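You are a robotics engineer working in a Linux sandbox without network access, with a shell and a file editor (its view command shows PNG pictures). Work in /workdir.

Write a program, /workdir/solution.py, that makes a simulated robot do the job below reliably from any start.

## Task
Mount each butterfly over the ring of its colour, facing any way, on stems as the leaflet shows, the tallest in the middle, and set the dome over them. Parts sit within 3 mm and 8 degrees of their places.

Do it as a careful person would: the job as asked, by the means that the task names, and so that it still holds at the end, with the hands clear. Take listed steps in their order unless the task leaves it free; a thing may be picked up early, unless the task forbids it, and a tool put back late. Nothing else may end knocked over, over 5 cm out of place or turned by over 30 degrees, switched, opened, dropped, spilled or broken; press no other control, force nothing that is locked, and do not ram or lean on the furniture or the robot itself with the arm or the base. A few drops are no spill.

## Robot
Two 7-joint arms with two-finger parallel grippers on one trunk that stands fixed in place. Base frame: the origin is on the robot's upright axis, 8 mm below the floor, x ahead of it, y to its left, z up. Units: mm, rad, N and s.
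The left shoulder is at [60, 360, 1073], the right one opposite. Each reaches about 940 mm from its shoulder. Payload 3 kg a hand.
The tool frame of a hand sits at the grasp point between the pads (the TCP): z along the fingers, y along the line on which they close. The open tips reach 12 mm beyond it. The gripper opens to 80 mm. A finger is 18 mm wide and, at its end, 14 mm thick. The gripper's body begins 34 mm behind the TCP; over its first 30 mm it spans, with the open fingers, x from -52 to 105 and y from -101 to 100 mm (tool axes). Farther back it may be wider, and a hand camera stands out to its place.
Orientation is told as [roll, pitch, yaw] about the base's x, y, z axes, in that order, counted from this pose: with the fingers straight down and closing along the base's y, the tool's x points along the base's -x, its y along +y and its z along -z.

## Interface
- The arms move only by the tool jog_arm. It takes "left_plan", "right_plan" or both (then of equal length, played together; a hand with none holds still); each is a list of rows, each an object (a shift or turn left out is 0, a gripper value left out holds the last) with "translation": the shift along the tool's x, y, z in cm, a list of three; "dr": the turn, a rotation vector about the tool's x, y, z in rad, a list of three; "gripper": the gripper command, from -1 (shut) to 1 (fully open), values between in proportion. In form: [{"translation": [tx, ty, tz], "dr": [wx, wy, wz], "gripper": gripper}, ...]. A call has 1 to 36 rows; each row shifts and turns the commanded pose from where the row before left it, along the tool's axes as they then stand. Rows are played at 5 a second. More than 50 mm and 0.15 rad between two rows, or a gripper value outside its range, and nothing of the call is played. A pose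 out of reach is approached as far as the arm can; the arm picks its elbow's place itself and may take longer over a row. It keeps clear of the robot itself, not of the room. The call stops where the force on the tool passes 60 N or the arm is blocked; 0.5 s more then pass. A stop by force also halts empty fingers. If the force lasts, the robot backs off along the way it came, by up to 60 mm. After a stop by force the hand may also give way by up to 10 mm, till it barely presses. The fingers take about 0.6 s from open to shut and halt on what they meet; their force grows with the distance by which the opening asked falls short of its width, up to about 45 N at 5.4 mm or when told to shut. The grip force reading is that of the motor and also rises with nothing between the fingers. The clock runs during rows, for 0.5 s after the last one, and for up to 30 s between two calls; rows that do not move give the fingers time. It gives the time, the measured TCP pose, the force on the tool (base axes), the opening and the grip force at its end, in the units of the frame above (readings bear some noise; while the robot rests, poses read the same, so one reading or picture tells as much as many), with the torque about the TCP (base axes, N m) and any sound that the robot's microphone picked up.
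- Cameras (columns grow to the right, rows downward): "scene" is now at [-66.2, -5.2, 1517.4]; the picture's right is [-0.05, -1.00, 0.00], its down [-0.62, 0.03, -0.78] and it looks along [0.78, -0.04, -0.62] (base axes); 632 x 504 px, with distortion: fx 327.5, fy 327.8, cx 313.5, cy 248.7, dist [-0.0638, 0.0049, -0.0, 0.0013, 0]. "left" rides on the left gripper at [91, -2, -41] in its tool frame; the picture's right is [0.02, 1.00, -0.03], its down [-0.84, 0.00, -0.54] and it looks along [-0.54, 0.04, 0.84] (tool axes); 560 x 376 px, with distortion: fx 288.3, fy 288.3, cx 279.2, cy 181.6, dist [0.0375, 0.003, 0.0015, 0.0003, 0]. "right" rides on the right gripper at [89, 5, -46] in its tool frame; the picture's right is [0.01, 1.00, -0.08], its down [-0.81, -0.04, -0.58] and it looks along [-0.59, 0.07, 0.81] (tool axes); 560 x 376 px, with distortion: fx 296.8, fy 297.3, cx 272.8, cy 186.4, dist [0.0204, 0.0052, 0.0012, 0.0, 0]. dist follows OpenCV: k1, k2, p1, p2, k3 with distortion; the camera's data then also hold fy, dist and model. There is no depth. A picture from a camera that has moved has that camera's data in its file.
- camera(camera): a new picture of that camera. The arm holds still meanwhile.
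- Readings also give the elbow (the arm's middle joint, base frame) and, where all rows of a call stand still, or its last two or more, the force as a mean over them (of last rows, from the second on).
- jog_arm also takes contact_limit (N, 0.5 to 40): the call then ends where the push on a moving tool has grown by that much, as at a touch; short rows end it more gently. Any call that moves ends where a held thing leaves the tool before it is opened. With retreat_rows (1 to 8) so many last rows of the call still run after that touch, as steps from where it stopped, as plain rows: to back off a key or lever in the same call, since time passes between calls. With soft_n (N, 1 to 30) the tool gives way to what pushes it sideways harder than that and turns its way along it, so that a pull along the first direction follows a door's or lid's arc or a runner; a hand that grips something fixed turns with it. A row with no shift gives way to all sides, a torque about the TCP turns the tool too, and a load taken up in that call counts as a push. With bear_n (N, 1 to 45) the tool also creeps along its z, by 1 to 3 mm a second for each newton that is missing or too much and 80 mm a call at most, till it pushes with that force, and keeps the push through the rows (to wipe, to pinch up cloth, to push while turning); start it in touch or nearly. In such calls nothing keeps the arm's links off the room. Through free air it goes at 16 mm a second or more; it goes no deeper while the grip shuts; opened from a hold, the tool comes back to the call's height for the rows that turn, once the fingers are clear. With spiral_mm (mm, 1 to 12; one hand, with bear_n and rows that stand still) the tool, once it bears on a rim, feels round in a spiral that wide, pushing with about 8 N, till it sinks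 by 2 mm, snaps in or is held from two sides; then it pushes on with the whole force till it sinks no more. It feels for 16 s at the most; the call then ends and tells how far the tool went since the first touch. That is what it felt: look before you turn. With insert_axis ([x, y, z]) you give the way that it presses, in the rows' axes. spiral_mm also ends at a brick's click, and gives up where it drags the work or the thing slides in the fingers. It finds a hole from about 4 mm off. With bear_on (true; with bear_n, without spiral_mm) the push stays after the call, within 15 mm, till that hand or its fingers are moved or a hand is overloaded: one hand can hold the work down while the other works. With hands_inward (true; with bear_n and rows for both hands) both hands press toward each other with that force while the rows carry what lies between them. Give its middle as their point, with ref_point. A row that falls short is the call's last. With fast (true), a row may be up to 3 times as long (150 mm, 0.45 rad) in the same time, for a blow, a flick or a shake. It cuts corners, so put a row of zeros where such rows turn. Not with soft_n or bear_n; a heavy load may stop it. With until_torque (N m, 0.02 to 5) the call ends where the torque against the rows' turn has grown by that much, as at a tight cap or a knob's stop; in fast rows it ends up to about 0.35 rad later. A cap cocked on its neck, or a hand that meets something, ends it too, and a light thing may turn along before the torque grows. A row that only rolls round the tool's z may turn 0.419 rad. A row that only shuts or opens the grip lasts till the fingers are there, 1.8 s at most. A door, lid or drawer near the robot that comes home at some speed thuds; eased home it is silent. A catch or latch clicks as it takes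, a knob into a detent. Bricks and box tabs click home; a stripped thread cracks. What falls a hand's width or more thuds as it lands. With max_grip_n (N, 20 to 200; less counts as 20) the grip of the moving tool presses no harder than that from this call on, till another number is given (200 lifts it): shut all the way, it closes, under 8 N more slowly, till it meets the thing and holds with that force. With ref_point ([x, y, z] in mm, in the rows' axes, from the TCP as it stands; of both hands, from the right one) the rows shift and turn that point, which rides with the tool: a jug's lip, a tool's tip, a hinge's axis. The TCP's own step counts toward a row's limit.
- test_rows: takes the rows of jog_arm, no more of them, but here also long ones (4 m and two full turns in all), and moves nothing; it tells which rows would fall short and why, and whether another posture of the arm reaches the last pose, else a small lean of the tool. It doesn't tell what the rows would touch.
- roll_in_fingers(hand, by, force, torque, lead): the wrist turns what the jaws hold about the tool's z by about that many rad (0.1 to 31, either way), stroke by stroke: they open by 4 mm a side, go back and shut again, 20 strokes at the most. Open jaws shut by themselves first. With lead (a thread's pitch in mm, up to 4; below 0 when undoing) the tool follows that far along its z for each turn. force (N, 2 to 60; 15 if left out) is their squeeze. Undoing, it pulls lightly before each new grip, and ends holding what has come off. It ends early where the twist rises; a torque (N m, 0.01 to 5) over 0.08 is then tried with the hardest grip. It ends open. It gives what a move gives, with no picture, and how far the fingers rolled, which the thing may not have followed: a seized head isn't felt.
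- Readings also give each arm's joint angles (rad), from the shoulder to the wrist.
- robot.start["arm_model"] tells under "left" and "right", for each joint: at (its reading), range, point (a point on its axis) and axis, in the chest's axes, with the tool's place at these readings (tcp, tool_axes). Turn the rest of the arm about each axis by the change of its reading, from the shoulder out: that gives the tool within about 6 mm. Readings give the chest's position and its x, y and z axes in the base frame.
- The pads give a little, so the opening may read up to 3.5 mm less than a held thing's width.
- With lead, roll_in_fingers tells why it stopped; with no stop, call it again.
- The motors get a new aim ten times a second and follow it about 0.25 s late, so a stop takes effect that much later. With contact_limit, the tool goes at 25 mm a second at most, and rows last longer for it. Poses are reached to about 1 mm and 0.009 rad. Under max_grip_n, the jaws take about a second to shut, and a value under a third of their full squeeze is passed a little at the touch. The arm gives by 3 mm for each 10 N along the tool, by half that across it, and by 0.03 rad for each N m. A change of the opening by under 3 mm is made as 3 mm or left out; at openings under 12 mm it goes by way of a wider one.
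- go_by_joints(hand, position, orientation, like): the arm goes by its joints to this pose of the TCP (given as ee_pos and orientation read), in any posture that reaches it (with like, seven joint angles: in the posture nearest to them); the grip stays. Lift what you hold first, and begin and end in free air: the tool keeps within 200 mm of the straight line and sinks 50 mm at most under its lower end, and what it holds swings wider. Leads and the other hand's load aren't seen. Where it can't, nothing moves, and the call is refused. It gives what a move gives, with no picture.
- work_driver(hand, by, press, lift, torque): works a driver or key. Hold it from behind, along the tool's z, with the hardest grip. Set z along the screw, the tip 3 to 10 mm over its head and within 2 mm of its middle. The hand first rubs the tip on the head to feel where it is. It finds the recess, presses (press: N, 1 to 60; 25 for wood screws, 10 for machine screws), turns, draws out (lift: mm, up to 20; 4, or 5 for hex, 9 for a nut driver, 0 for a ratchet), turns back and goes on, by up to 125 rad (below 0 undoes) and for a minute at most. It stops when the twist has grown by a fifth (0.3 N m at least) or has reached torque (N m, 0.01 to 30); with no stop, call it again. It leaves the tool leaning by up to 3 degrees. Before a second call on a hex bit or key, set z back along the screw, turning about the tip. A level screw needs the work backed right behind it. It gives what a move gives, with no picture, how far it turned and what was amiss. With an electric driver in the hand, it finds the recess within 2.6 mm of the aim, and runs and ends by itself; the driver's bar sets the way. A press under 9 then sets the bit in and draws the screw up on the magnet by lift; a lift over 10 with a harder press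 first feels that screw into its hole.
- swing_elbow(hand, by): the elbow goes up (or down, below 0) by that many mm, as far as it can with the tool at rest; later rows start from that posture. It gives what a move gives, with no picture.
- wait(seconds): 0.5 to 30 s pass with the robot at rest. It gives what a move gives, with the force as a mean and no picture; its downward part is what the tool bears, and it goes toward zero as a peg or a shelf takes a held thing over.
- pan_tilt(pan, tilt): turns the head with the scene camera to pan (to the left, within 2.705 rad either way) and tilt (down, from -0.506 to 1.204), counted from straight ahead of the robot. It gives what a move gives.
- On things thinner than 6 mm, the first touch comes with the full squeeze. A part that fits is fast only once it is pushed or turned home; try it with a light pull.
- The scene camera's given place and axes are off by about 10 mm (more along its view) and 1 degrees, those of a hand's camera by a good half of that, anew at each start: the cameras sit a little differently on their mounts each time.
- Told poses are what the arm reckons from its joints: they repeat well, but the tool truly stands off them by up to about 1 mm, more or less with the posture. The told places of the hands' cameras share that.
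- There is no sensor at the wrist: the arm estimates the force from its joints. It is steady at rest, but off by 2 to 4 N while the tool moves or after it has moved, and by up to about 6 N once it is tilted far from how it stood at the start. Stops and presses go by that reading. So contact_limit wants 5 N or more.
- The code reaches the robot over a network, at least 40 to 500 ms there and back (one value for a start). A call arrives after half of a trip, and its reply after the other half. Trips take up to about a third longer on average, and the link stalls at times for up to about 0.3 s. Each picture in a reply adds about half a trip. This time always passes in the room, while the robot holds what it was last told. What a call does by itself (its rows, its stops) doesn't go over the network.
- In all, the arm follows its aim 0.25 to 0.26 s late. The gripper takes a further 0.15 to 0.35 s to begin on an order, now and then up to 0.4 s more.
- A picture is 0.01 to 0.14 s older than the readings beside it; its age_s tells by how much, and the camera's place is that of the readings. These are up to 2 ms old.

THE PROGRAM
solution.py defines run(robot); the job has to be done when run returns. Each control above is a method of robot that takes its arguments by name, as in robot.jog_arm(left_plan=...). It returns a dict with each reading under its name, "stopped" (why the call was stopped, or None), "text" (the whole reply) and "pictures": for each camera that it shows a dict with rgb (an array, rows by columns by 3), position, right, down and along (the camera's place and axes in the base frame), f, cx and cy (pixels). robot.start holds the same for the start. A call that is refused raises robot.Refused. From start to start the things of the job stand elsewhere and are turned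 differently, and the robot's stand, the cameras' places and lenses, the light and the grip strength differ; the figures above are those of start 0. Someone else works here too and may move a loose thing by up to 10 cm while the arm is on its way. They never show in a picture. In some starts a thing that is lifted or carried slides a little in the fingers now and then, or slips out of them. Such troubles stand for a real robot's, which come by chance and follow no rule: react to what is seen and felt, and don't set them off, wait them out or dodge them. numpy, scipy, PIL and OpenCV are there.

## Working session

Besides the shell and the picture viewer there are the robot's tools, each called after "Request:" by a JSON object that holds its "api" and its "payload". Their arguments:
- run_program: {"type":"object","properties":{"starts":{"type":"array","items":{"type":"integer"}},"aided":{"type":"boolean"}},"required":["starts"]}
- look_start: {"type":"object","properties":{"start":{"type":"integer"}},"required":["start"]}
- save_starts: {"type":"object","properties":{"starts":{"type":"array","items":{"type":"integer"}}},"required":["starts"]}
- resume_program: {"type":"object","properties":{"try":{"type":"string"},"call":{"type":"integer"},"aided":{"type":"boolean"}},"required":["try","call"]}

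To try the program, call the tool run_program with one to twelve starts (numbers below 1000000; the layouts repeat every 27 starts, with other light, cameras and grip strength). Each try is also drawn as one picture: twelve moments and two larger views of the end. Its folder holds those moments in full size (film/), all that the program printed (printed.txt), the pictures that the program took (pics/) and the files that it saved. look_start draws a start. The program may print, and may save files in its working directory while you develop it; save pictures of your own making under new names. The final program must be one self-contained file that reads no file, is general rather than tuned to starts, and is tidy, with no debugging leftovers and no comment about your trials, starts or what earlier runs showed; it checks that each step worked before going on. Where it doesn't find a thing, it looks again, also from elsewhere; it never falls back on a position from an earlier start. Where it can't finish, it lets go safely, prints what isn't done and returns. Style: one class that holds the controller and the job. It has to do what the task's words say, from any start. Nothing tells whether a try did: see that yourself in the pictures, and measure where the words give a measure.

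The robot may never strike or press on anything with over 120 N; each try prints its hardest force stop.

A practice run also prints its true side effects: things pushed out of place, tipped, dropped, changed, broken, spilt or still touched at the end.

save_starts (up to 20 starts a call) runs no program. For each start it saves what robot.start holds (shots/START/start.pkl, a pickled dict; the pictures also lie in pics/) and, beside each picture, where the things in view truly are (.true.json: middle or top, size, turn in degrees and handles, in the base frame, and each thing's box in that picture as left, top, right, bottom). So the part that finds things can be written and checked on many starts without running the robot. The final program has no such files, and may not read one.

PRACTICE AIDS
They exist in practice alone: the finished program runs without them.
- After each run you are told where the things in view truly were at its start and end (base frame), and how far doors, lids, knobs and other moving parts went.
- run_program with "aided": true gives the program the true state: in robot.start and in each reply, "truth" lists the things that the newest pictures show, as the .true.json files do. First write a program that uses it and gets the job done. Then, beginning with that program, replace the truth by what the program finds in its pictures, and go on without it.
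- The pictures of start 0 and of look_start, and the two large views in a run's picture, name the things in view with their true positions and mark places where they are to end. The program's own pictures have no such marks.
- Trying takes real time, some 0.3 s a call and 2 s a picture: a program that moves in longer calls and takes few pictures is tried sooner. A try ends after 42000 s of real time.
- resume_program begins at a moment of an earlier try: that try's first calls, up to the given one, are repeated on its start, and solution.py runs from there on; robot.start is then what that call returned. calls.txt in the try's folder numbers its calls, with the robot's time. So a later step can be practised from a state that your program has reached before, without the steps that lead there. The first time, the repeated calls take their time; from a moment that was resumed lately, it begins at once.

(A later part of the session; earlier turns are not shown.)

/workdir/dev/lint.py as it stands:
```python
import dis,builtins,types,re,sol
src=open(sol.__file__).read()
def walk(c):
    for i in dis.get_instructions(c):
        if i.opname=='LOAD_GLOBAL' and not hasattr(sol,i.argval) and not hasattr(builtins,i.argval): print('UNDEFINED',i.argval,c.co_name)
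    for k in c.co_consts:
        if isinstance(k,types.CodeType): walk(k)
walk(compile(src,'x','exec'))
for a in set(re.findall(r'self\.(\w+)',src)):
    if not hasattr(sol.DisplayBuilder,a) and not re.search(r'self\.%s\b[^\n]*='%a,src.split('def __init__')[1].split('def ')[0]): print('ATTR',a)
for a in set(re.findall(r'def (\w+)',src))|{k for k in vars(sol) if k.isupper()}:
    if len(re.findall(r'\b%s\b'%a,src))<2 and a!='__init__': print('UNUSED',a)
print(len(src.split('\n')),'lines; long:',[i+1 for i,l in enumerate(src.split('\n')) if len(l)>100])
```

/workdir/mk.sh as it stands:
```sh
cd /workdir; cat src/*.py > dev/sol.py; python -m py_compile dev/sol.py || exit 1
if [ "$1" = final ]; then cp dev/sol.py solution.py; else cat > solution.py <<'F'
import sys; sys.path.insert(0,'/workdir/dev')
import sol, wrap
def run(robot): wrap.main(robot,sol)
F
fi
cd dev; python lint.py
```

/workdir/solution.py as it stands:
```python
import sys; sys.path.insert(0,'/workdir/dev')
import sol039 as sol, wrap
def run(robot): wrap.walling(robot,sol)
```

```bash
cd /workdir/dev; cat wrap.py; cat /tmp/p.py; python /tmp/p.py 039_start232 short | tail -60; cat ../runs/039_start232/printed.txt
```

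```text
"development wrapper: logs calls and traces the controller"
import pickle,time,functools,numpy as np,traceback,sys,os
from scipy.spatial.transform import Rotation as Rot
np.set_printoptions(suppress=True,precision=1,linewidth=190)
class Log:
    def __init__(s,r):
        s._r=r; s.start=r.start; s.Refused=r.Refused; s.f=open('calls.pkl','wb'); pickle.dump(dict(r.start),s.f); s.n=0
    def __getattr__(s,name):
        def call(**k):
            try: rep=getattr(s._r,name)(**k)
            except s.Refused as e:
                pickle.dump((name,k,str(e)),s.f); s.f.flush(); raise
            s.n+=1; s.last=rep; pickle.dump((name,k,dict(rep)),s.f); s.f.flush(); return rep
        return call
class End(BaseException): pass
def calls(run):
    f=open(f'/workdir/runs/{run}/calls.pkl','rb'); L=[]
    try:
        while 1: L.append(pickle.load(f))
    except (EOFError,pickle.UnpicklingError): return L
class Replay:
    class Refused(Exception): pass
    def __init__(s,run,stop=1e9): s.L=calls(run); s.start=s.L[0]; s.n=0; s.stop=stop
    def __getattr__(s,name):
        def call(**k):
            if s.n+1>=len(s.L) or s.n>=s.stop or s.L[s.n+1][0]!=name: raise End(s.n)
            s.n+=1; s.last=s.L[s.n][2]; return s.last
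        return call
def six(T): return np.r_[T[:3,3],np.degrees(Rot.from_matrix(T[:3,:3]).as_rotvec())]
def trace(B,out):
    inv=np.linalg.inv; B.allviews=[]; depth=[0]
    def say(*a): print(f"[{B.robot.n} {B.reading['clock']:.0f}]",*a,file=out,flush=True)
    B.say=say
    def hook(name,pre=None,post=None,quiet=False):
        if not hasattr(B,name): return
        f=getattr(B,name)
        def g(*a,**k):
            c=pre(*a,**k) if pre else None
            depth[0]+=quiet
            try: r=f(*a,**k)
            except Exception as e:
                if not hasattr(e,'said'): e.said=1; say('!!',name,repr(e))
                raise
            finally: depth[0]-=quiet
            if post: post(r,c,*a,**k)
            return r
        setattr(B,name,g)
    def ph(r,c,cam):
        r.n=B.robot.n; B.allviews.append(r); del B.allviews[:-16]
        T=getattr(B.robot,'last',{}).get('truth') or []
        if isinstance(T,dict): T=T.get('things',[])
        r.truth=B.truth=T=[t for t in T if "centre" in t]
        if B.held and T:
            k=B.held.part.kind; mid={'short':6.7,'medium':18.2,'tall':29.7,'butterfly':11.7,'dome':72}[k]*B.scale; P=B.tool(cam)@B.held.pose; p=P[:3,3]+mid*P[:3,2]
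            C=[t for t in T if k in t['name'] and 'plinth' not in t['name']]
            if C: t=min(C,key=lambda t:np.linalg.norm(t['centre']-p)); say('  TRUE-est (tool axes)',(t['centre']-p)@B.tool(cam)[:3,:3],'tilt',t.get('tilt'))
    hook('photograph',post=ph)
    hook('fit',lambda t,*a,**k:t.pose,lambda r,c,t,v,*a,**k:depth[0] or say('  fit',t.kind,f'{r:.2f}',[int(B.outline(t,w).count) for w in v],'d',(t.pose-c)[:3,3],six(inv(c)@t.pose)[3:]))
    hook('slide',lambda t,*a,**k:t.pose,lambda r,c,t,*a,**k:depth[0] or t.kind=='plinth' or say('  slide',t.kind,f'{r:.0f}',(t.pose-c)[:3,3]))
    hook('choose',quiet=True)
    hook('detect',lambda *a,**k:len(B.parts),lambda r,c,kinds,v,*a,**k:say('detect',len(kinds),kinds[0],len(v),a,' '.join(f"{p.kind[0]}{B.in_kit(p.pose[:3,3]).round().astype(int).tolist()}{'L' if p.pose[2,2]<.9 else ''}:{B.likeness([p],B.views_of(p.pose[:3,3],v))[0]:.0f}" for p in B.parts[c:])),True)
    hook('survey',post=lambda r,c:say('survey',[j.name for j in B.steps[0]],B.plinth.pose[:3,3],round(B.scale,3),'missing',B.missing(),''.join(p.colour[0] for p in B.parts if p.colour)))
    ln=lambda t:round(np.degrees(np.arctan2(t[2,0],-t[2,2])))
    hook('take',lambda p,m:say('TAKE',p.kind,p.colour or '',m.hand,'' if m.job else 'RELAY',f'cost {m.cost:.1f}',[(ln(t),round(np.degrees(B.coordinates(m.hand,t)[6]))) for t in (m.pick,m.motion@m.pick)],B.in_kit(p.pose[:3,3])),lambda r,c,p,m:say('  held w',B.reading[m.hand+'_width']))
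    hook('measure_held',lambda *a,**k:B.held.pose,lambda r,c,*a,**k:say('  inhand',(B.held.pose-c)[:3,3],six(inv(c)@B.held.pose)[3:],B.reading[B.held.hand+'_width']))
    hook('lower',post=lambda r,c,g,*a,**k:say(f'  lower',(B.carried()-g)[:3,3],B.reading[B.held.hand+'_wrist_force']))
    hook('mount',post=lambda r,c,g,j:say('  DONE',j.name))
    hook('forget',lambda p:say('  FORGET',p.kind,B.in_kit(p.pose[:3,3])))
    hook('next_move',lambda j,*a:time.time(),lambda r,c,j,*a:time.time()-c>15 and say('planned',round(time.time()-c)))
    def pl(r,c,h,poses,*a,**k):
        e=six(inv(poses[-1])@B.tool(h)) if len(poses) else np.zeros(6)
        if 'contact_limit' in k and B.held and not r: return
        if not r or np.linalg.norm(e[:3])>5 or np.linalg.norm(e[3:])>2: say('  play',h,e,str(B.reading['stopped'])[:75],B.reading[h+'_width'],B.reading[h+'_wrist_force'],*([] if 'contact_limit' in k else [np.array(B.reading[h+'_joint angles'])]))
    hook('play',post=pl)
    for n in ('close_in','go','recover','advance','set_down'): hook(n)
def main(robot,sol):
    t=time.time(); out=open('trace.txt','w'); B=sol.DisplayBuilder(Log(robot)); trace(B,out)
    try: B.run()
    except Exception: traceback.print_exc(file=out); print(traceback.format_exc()[-600:])
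    print('real',round(time.time()-t),'calls',B.robot.n); out.close()
def replay(run,stop=1e9,out=None):
    import sol
    B=sol.DisplayBuilder(Replay(run,stop)); trace(B,out or open(os.devnull,'w'))
    try: B.run()
    except End as e: print('replay ended',e)
    return B
class Dropper:
    "opens the fingers during some carries, to practise recovery"
    def __init__(s,r,chance): s._r=r; s.start=r.start; s.Refused=r.Refused; s.chance=chance; s.armed=False; s.rng=np.random.default_rng(); s.w=0; s.k=0
    def __getattr__(s,n): return getattr(s._r,n)
    def jog_arm(s,**k):
        h='left' if 'left_plan' in k else 'right'; rows=k[h+'_plan']
        if s.armed and len(rows)>6 and 'gripper' not in rows[0]:
            s.armed=False; at=int(s.rng.integers(1,min(len(rows)-4,8))); rows=[dict(r) for r in rows[:at+4]]; rows[at]['gripper']=(s.w+9)/40-1
            s._r.jog_arm(**{h+'_plan':rows}); r=dict(s._r.jog_arm(**{h+'_plan':[{'gripper':-1.}]})); r['stopped']='injected drop'; return r
        r=s._r.jog_arm(**k); s.w=r[h+'_width']
        s.armed=rows[0].get('gripper')==-1 and not 20<s.w<27 and s.chance(s)
        return r
def dropping(robot,sol):
    out=open('trace.txt','w'); B=sol.DisplayBuilder(Log(Dropper(robot,lambda s:True))); trace(B,out)
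    for h in sorted(sol.HANDS,key=lambda h:-abs(B.tool(h)[1,3])): B.play(h,B.between(h,B.tool(h),sol.frame(sol.PARKED[h])@sol.DOWNWARD))
    B.survey(); jobs=[j for st in B.steps for j in st][:-1]; import types
    for i,j in enumerate(jobs[2:6]+jobs[7:]):
        try:
            m=B.next_move([j],2.5)
            if not m: continue
            g=m.motion@m.part.pose; B.take(m.part,m); B.carry(g,62)
        except RuntimeError as e:
            if 'left the' not in str(e): continue
        if B.held: B.let_go(); continue
        def review(V): 
            st={k:v for k,v in B.__dict__.items() if k not in('robot','allviews','costs','reading') and not isinstance(v,types.FunctionType)}
            st['truth']=[t for v in V for t in v.truth]; st['lost']=m.part; pickle.dump((st,V),open(f'drop{i}.pkl','wb'))
        B.review=review
        try: B.inspect(B.tool(B.working)[:3,3])
        except RuntimeError: pass
def righting(robot,sol):
    out=open('trace.txt','w'); B=sol.DisplayBuilder(Log(robot)); trace(B,out); fr=sol.frame; UP=sol.UP
    for h in sorted(sol.HANDS,key=lambda h:-abs(B.tool(h)[1,3])): B.play(h,B.between(h,B.tool(h),fr(sol.PARKED[h])@sol.DOWNWARD))
    B.survey(); H=[('butterfly',np.eye(4))]+[('wings',fr(p,y*UP)) for p,y in sol.WING_HOLDS+[((0,5,18),1.57)]]
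    def do(p,m): g=m.motion@p.pose; B.take(p,m); B.set_down(g)
    def tilt(p):
        B.photograph(B.working); C=[t for t in B.truth if 'enamel' in t['name']]
        return min(C,key=lambda t:np.linalg.norm(t['centre']-B.middle(p))).get('tilt') if C else None
    cols=list(sol.STEM_OF_RING); np.random.shuffle(cols)
    for col,seq in zip(cols,[[(1,(-.72,-.39,0))],[(4,(-1.57,0,0))],[(0,(0,1.,0)),(0,(0.2,2.35,0))]]):
        o=[]; get=lambda:[p for p in B.parts if p.colour==col][0]
        try:
            for h,turn in seq:
                p=get(); B.margin=0; B.costs={}; m=B.plan(H[h][0],sol.alike(H[h][0],p.pose@H[h][1]),fr(4*UP)@B.rests(p,fr(turn=turn))@H[h][1],B.obstacles(p),np.inf)
                if not m: o.append('noplan'); break
                do(p,m); o.append(('made',tilt(p))); B.forget(p); B.inspect(B.middle(p))
            for _ in range(5):
                p=get(); B.margin=-3; B.costs={}
                if p.pose[2,2]>.99: break
                m=B.plan_aside(p)
                if not m: o.append('NONE'); break
                try: do(p,m); o.append((m.hold,tilt(p))); B.forget(p); B.inspect(B.middle(p))
                except RuntimeError as e: o.append(str(e)); B.recover()
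        except (RuntimeError,IndexError) as e:
            o.append(repr(e))
            try: B.recover()
            except RuntimeError: pass
        print(col,o)
    B.withdraw()
def walling(robot,sol):
    "lays stems against the rack, to practise freeing them"
    out=open('trace.txt','w'); B=sol.DisplayBuilder(Log(robot)); trace(B,out); fr=sol.frame; UP=sol.UP; take=B.take; rng=np.random.default_rng(); todo={'medium':1,'tall':1,'short':2}
    def lay(p,m):
        if todo.get(p.kind) and m.job and not getattr(p,'laid',0) and p.pose[2,2]>.9:
            th=rng.uniform(3,{'short':26,'medium':16,'tall':11}[p.kind])-3*(p.kind=='tall'); B.costs={}; B.margin=.5; f=rng.integers(2); n=None
            for up,y,flip in sol.product((16,22,28),(-160,-375,-225,-305),(f,1-f)):
                g=fr(B.on_kit((37,y,sol.TRAY[4]+up)),(sol.yaw_of(B.plinth.pose)+np.radians(90+th*rng.choice((1,-1)))+np.pi*flip)*UP)@B.grounded(p.kind,fr(turn=sol.FALLS[p.kind][0])); ob=B.obstacles(p)
                reach=max(B.in_kit(sol.transform(g,z*B.scale*UP))[0]+r for r,a,b in sol.TURNED[p.kind] for z in (a,b)); g=fr((64.5-reach)*B.plinth.pose[:3,0])@g
                bs=B.balls(sol.SimpleNamespace(kind=p.kind,pose=g))
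                if (sol.cdist(bs[:,:2],ob[:,:2])-ob[:,3]).min()>9: n=n or B.plan(p.kind,sol.alike(p.kind,p.pose),sol.alike(p.kind,g),ob,np.inf)
            if n:
                todo[p.kind]-=1; g=n.motion@p.pose; take(p,n); h=n.hand; B.carry(g,50); B.go(h,g@np.linalg.inv(B.held.pose),stride=10,rest=1); B.release()
                B.forget(p); raise RuntimeError(f'laid {p.kind} {th:.0f}')
        take(p,m)
    B.take=lay; nudge=B.nudge
    def state(p):
        B.photograph(B.working); C=[t for t in B.truth if p.kind in t['name']]
        if C: t=min(C,key=lambda t:np.linalg.norm(t['centre']-B.middle(p))); return B.in_kit(t['centre']).round().tolist(),t['yaw']
    def nu(p,m):
        B.say('NUDGE',p.kind,m.hand,round(m.cost,1),B.coordinates(m.hand,m.pick)[3:]); a=B.in_kit(B.middle(p)).round().tolist(),round(np.degrees(np.arcsin(p.pose[:3,2]@B.plinth.pose[:3,0])))
        try: nudge(p,m)
        finally: print(a,[t['yaw'] for t in B.truth if np.linalg.norm(t['centre']-B.middle(p))<8],'->',state(p))
    B.nudge=nu; adv=B.advance
    def ad():
        if B.open_jobs()[0].kind=='butterfly' or len(B.stalls)>2: raise End()
        adv()
    B.advance=ad
    try: B.run()
    except End: print('stems done')
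    except Exception: print(traceback.format_exc()[-600:])
import sys; sys.path.insert(0,'/workdir/dev')
import wrap,numpy as np
L=wrap.calls(sys.argv[1]); last=None
for n,c in enumerate(L[1:],1):
    if isinstance(c[2],str): continue
    for t in c[2].get('truth') or []:
        if sys.argv[2] in t['name'] and 'centre' in t and (last is None or np.abs(np.subtract(t['centre'],last)).max()>0.9): last=t['centre']; print(n,c[0],last,t['yaw'])
550 jog_arm [718.0, 219.0, 844.0] 134.0
550 jog_arm [725.0, 7.0, 854.0] 7.0
550 jog_arm [811.0, -6.0, 854.0] -10.0
551 jog_arm [718.0, 219.0, 844.0] 134.0
551 jog_arm [725.0, 7.0, 854.0] 7.0
551 jog_arm [811.0, -6.0, 854.0] -10.0
552 jog_arm [718.0, 219.0, 844.0] 134.0
552 jog_arm [725.0, 7.0, 854.0] 7.0
552 jog_arm [811.0, -6.0, 854.0] -10.0
553 go_by_joints [718.0, 219.0, 844.0] 134.0
553 go_by_joints [725.0, 7.0, 854.0] 7.0
553 go_by_joints [811.0, -6.0, 854.0] -10.0
554 jog_arm [718.0, 219.0, 844.0] 134.0
554 jog_arm [725.0, 7.0, 854.0] 7.0
554 jog_arm [811.0, -6.0, 854.0] -10.0
555 camera [718.0, 219.0, 844.0] 134.0
555 camera [725.0, 7.0, 854.0] 7.0
555 camera [811.0, -6.0, 854.0] -10.0
556 jog_arm [718.0, 219.0, 844.0] 134.0
556 jog_arm [725.0, 7.0, 854.0] 7.0
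556 jog_arm [811.0, -6.0, 854.0] -10.0
557 camera [718.0, 219.0, 844.0] 134.0
557 camera [725.0, 7.0, 854.0] 7.0
557 camera [811.0, -6.0, 854.0] -10.0
558 jog_arm [718.0, 219.0, 844.0] 134.0
558 jog_arm [725.0, 7.0, 854.0] 7.0
558 jog_arm [811.0, -6.0, 854.0] -10.0
559 jog_arm [718.0, 219.0, 844.0] 134.0
559 jog_arm [725.0, 7.0, 854.0] 7.0
559 jog_arm [811.0, -6.0, 854.0] -10.0
560 jog_arm [778.0, 83.0, 936.0] -17.0
560 jog_arm [725.0, 7.0, 854.0] 7.0
560 jog_arm [811.0, -6.0, 854.0] -10.0
561 jog_arm [779.0, 76.0, 917.0] -6.0
561 jog_arm [725.0, 7.0, 854.0] 7.0
561 jog_arm [811.0, -6.0, 854.0] -10.0
562 jog_arm [778.0, 74.0, 916.0] -6.0
562 jog_arm [725.0, 7.0, 854.0] 7.0
562 jog_arm [811.0, -6.0, 854.0] -10.0
563 camera [778.0, 74.0, 916.0] -6.0
563 camera [725.0, 7.0, 854.0] 7.0
563 camera [811.0, -6.0, 854.0] -10.0
564 jog_arm [779.0, 74.0, 876.0] -6.0
564 jog_arm [725.0, 7.0, 854.0] 7.0
564 jog_arm [811.0, -6.0, 854.0] -10.0
565 jog_arm [778.0, 74.0, 854.0] -6.0
565 jog_arm [725.0, 7.0, 854.0] 7.0
565 jog_arm [811.0, -6.0, 854.0] -10.0
566 jog_arm [778.0, 74.0, 854.0] -6.0
566 jog_arm [725.0, 7.0, 854.0] 7.0
566 jog_arm [811.0, -6.0, 854.0] -10.0
567 jog_arm [778.0, 74.0, 854.0] -6.0
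567 jog_arm [725.0, 7.0, 854.0] 7.0
567 jog_arm [811.0, -6.0, 854.0] -10.0
568 jog_arm [778.0, 74.0, 854.0] -6.0
568 jog_arm [725.0, 7.0, 854.0] 7.0
568 jog_arm [811.0, -6.0, 854.0] -10.0
569 camera [778.0, 74.0, 854.0] -6.0
569 camera [725.0, 7.0, 854.0] 7.0
569 camera [811.0, -6.0, 854.0] -10.0
Trouble: laid medium 8
Trouble: laid tall 1
Trouble: the medium part is turned otherwise than it seemed
([58.0, -160.0, -16.0], 1) [173.0] -> ([52.0, -176.0, -17.0], -174.0)
Trouble: the tall part lay too tight to grasp, and was nudged
Trouble: laid short 17
Trouble: laid short 23
([54.0, -375.0, -16.0], -17) [155.0] -> ([50.0, -360.0, -16.0], 124.0)
Trouble: the short part lay too tight to grasp, and was nudged
Trouble: the short stem of the yellow ring isn't plainly seen in its place
([54.0, -304.0, -17.0], 22) [14.0] -> ([47.0, -326.0, -16.0], 41.0)
Trouble: the short part lay too tight to grasp, and was nudged
Trouble: the short stem of the white ring can't be reached
Trouble: the short stem of the white ring can't be reached
stems done
```

View /workdir/runs/039_start232/film.png

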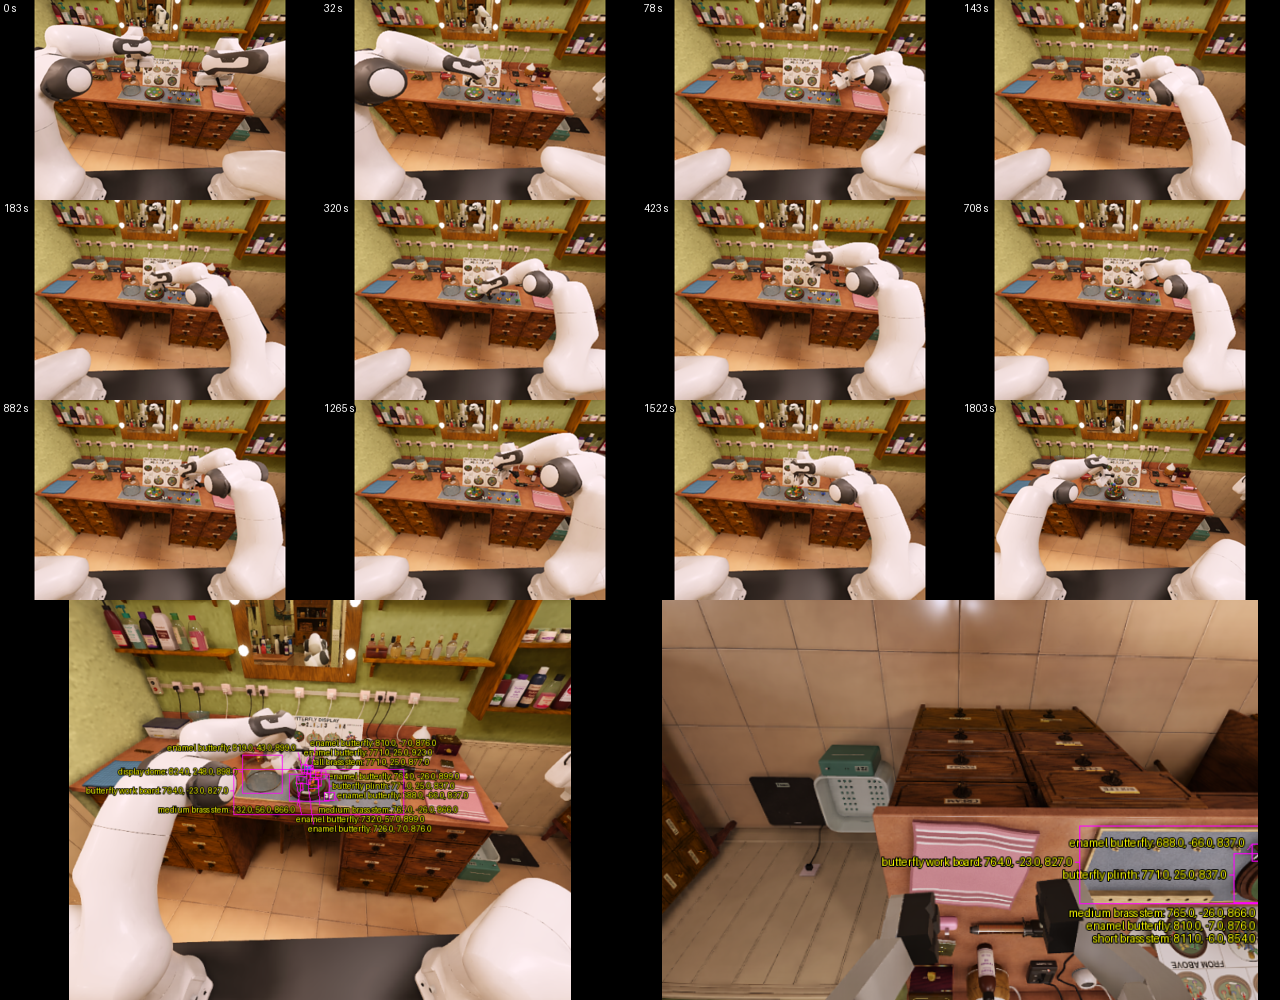

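```bash
cd /workdir/runs/039_start232; grep -E "TAKE|NUDGE|FORGET|!!|detect|DONE" trace.txt | cut -c1-170 | tail -62
```

```text
[101 267] !! take RuntimeError('the medium part is turned otherwise than it seemed')
[106 275] TAKE medium  right RELAY cost 12.5 [(-5, 69), (-5, 0)] [  26.6 -282.6  -16. ]
[119 324] TAKE medium  left  cost 5.7 [(-25, 0), (65, -170)] [   7.6 -127.6  -16. ]
[137 362]   DONE medium stem of the purple ring
[137 362] NUDGE tall right 6.5 [-0.1 -0.2  0.   2.7]
[146 417]   FORGET tall [  57.1 -129.7  -16. ]
[147 417] !! advance RuntimeError('the tall part lay too tight to grasp, and was nudged')
[156 435] detect 1 tall 4 (60,) t[44, -149, -16]L:209
[156 435] TAKE short  right RELAY cost 0.9 [(0, 60), (0, 20)] [  29.  -148.4   -9.7]
[168 488] TAKE tall  right RELAY cost 5.9 [(5, 96), (5, 81)] [  44.5 -149.   -16. ]
[180 540] TAKE butterfly white right RELAY cost 2.7 [(0, 94), (0, 80)] [   4.6 -187.5  -14. ]
[193 585] TAKE tall  right  cost 9.4 [(35, -99), (-55, 100)] [ -29.6 -130.9  -16. ]
[209 632]   DONE tall stem of the blue ring
[209 632] TAKE short  right RELAY cost 6.4 [(65, 170), (-25, 65)] [-115.5  -76.3  -22. ]
[219 660]   FORGET short [  57.2 -368.7    0.8]
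[219 660] !! advance RuntimeError('laid short 17')
[228 677] detect 1 short 4 (60,) s[56, -369, -16]L:135
[228 677] TAKE short  right RELAY cost 7.0 [(60, -90), (-30, 104)] [  -9.6 -129.7   -9.7]
[239 728]   FORGET short [  52.6 -297.9    1.7]
[239 728] !! advance RuntimeError('laid short 23')
[248 746] detect 1 short 4 (60,) s[51, -297, -17]L:141
[248 746] TAKE short  right  cost 1.0 [(-15, 80), (-15, 20)] [  16.8 -388.3   -9.7]
[263 788]   DONE short stem of the orange ring
[263 788] NUDGE short right 0.3 [ 0.   0.2 -0.  -0.2]
[270 831]   FORGET short [  56.1 -368.8  -16. ]
[271 831] !! advance RuntimeError('the short part lay too tight to grasp, and was nudged')
[280 846] detect 1 short 4 (60,) s[53, -357, -16]L:153
[280 846] TAKE short  right RELAY cost 18.9 [(10, 34), (10, 141)] [  53.4 -356.6  -16. ]
[293 904] TAKE short  right  cost 7.2 [(-25, 141), (65, -90)] [   3.9 -136.2  -16. ]
[310 965] !! mount RuntimeError("the short stem of the yellow ring isn't plainly seen in its place")
[315 976] NUDGE short right 3.2 [ 0.   0.2 -0.  -0.1]
[322 1020]   FORGET short [  51.7 -297.8  -17.4]
[323 1020] !! advance RuntimeError('the short part lay too tight to grasp, and was nudged')
[332 1036] detect 1 short 4 (60,) s[41, -323, -16]L:129
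[332 1036] TAKE butterfly purple right RELAY cost 1.2 [(0, 67), (0, 20)] [   4.4 -344.3  -14.1]
[344 1088] TAKE short  right RELAY cost 3.5 [(0, -48), (0, 20)] [  41.1 -322.6  -16. ]
[357 1142] TAKE short  right RELAY cost 0.5 [(-5, 20), (-5, 40)] [   3.8 -142.8  -16. ]
[370 1194]   FORGET short [   5.  -145.   -15.9]
[379 1238] detect 1 short 4 (60,) s[5, -144, -16]L:156
[379 1238] !! advance RuntimeError("the short stem of the white ring can't be reached")
[383 1269] TAKE short  right RELAY cost 0.1 [(0, 40), (0, 40)] [   5.1 -144.3  -16. ]
[396 1323] TAKE short  right RELAY cost 0.1 [(0, 40), (0, 40)] [   5.4 -145.5  -15.9]
[409 1374]   FORGET short [   5.5 -145.7  -15.9]
[418 1419] detect 1 short 4 (60,) s[5, -145, -16]L:151
[418 1419] !! advance RuntimeError("the short stem of the white ring can't be reached")
[422 1450] TAKE butterfly orange right  cost 1.4 [(-10, 66), (-10, 20)] [ -68.9 -226.5  -14. ]
[437 1476]   DONE orange butterfly
[437 1476] TAKE butterfly yellow right  cost 3.5 [(-20, 88), (-20, 70)] [ -69.2 -305.2  -13.9]
[452 1500]   DONE yellow butterfly
[452 1500] TAKE butterfly red right  cost 1.7 [(-5, 74), (-5, 70)] [ -69.1 -148.2  -14. ]
[467 1522]   DONE red butterfly
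[467 1522] TAKE butterfly purple right  cost 0.4 [(-5, 20), (-5, 90)] [  -9.7 -381.8  -21.7]
[482 1546]   DONE purple butterfly
[482 1546] TAKE butterfly green right  cost 3.4 [(-20, 85), (-20, 40)] [ -69.1 -383.4  -14.1]
[497 1570]   DONE green butterfly
[497 1570] TAKE butterfly blue right  cost 2.2 [(-10, 92), (-10, 10)] [   4.5 -265.9  -14. ]
[512 1595]   DONE blue butterfly
[512 1595] TAKE short  right RELAY cost 0.4 [(-5, 39), (-5, 20)] [   5.3 -145.3  -16. ]
[525 1648] TAKE short  right RELAY cost 1.7 [(25, 20), (25, -79)] [ -36.7 -213.4  -15.9]
[538 1703] TAKE short  right RELAY cost 12.9 [(40, -79), (-50, 10)] [ -11.8 -133.8  -16. ]
[551 1758] TAKE short  left  cost 5.3 [(30, -150), (30, 70)] [-80.3 180.8  -9.7]
[569 1803]   DONE short stem of the white ring
```

```bash
cd /workdir/dev; cat t63.py; ls /tmp/sv | tr '\n' ' '; ls ../runs | tail -5; diff sol.py sol039.py && echo same
```

```text
from sv import *
ln=lambda t:round(np.degrees(np.arctan2(t[2,0],-t[2,2])))
for s,B,V,T in surveys(sys.argv[1:]):
    B.review(V); B.steps=B.list_steps(B.name_colours([B.on_kit(r+9.5*compass(16)) for r in RINGS],V,sorted(STEM_OF_RING))); o=[]; t0=time.time()
    def take(p,m):
        B.working=m.hand; p.pose=m.motion@p.pose
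        if m.cost>5 or m.hold!=p.kind or B.margin<ROOMY: o.append(f"{m.hold[:3]}{'' if m.job else 'R'}{m.hand[0]}{m.cost:.0f}{'!' if B.margin<0 else '~' if B.margin<1 else ''}({ln(m.pick)},{ln(m.motion@m.pick)})")
    B.take=take; B.mount=B.set_down=B.inspect=lambda *a:None
    try:
        while B.open_jobs(): B.advance()
    except RuntimeError as e: o.append(str(e))
    print(s,int(s)%27,round(time.time()-t0),*o,flush=True)
1.pkl 113.pkl 114.pkl 117.pkl 118.pkl 119.pkl 120.pkl 121.pkl 124.pkl 125.pkl 127.pkl 128.pkl 129.pkl 130.pkl 131.pkl 132.pkl 134.pkl 14.pkl 141.pkl 145.pkl 146.pkl 148.pkl 15.pkl 154.pkl 155.pkl 163.pkl 164.pkl 166.pkl 168.pkl 169.pkl 170.pkl 172.pkl 174.pkl 178.pkl 18.pkl 180.pkl 181.pkl 183.pkl 186.pkl 187.pkl 188.pkl 190.pkl 191.pkl 192.pkl 193.pkl 194.pkl 195.pkl 196.pkl 197.pkl 198.pkl 199.pkl 2.pkl 204.pkl 209.pkl 211.pkl 212.pkl 213.pkl 214.pkl 215.pkl 216.pkl 217.pkl 218.pkl 219.pkl 220.pkl 221.pkl 222.pkl 223.pkl 23.pkl 25.pkl 27.pkl 2742.pkl 2777.pkl 3.pkl 4.pkl 5.pkl 8.pkl 037_start232
038_start230
038_start232
039_start230
039_start232
same
```

```bash
cd /workdir/dev; python - <<'E'
import os
S=sorted(int(f[:-4]) for f in os.listdir('/tmp/sv'))
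by={}
for s in S: by.setdefault(s%27,[]).append(s)
pick=[v[-1] for k,v in sorted(by.items())]
print(len(pick),sorted(set(range(27))-set(by)))
open('/tmp/pickA','w').write(' '.join(map(str,pick[::2]))); open('/tmp/pickB','w').write(' '.join(map(str,pick[1::2])))
E
(OMP_NUM_THREADS=1 timeout 560 python t63.py $(cat /tmp/pickA) > /tmp/A.txt 2>&1 &) ; OMP_NUM_THREADS=1 timeout 560 python t63.py $(cat /tmp/pickB) > /tmp/B.txt 2>&1; sleep 10; cat /tmp/A.txt /tmp/B.txt | sort -k2 -n | cut -c1-200
```

```text
27 []
216 0 25 pinr7(-30,-30) butRr13(0,0) butl6(30,30) butRr15(0,0) butr8(-30,-30) butr7(40,40)
217 1 37 medRr5(-20,-20) shoRr6(-5,-5) shoRr8(-15,-15) butRr7(0,0) butRr9(0,0)
218 2 19 medRr5(-5,-5) pinr6(-25,-25) butRr8(-5,-5) butr6(35,35)
219 3 6
220 4 3
221 5 20 pinr5(-25,-25) shoRr5(-10,-10) butRr10(0,0)
222 6 6
223 7 4
197 8 8
198 9 7
199 10 5
146 11 4 butr6(-20,-20)
174 12 4
148 13 5
14 14 12 pinr4(-20,-20) shoRr6(0,0)
2742 15 38 shoRr13(0,0) shol7(-25,65)
178 16 12
125 17 5
180 18 9 pinr6(-20,-20)
181 19 4
209 20 4
183 21 6
211 22 6
2777 23 174 butRr2~(15,15) pinRr4~(-20,-20) shoRr12(-35,55) pinr4(-25,-25) butr6(20,20)
213 24 9 butRr6(0,0)
214 25 13 pinr4(-20,-20) shoRr5(0,0)
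215 26 5
```

```bash
cd /workdir; sh mk.sh final; cp dev/sol.py dev/sol040.py; rm -rf /tmp/src_040; cp -r src /tmp/src_040; head -5 solution.py; wc -l solution.py
```

```text
1677 lines; long: []
"""Assemble the butterfly display: stems into the plinth, butterflies onto them, the dome on top.

Lengths are in mm and angles in rad. Poses are 4 x 4 matrices in the base frame. The kit's
measures are nominal; its true scale and every place are measured in the pictures.
"""
1676 solution.py
```

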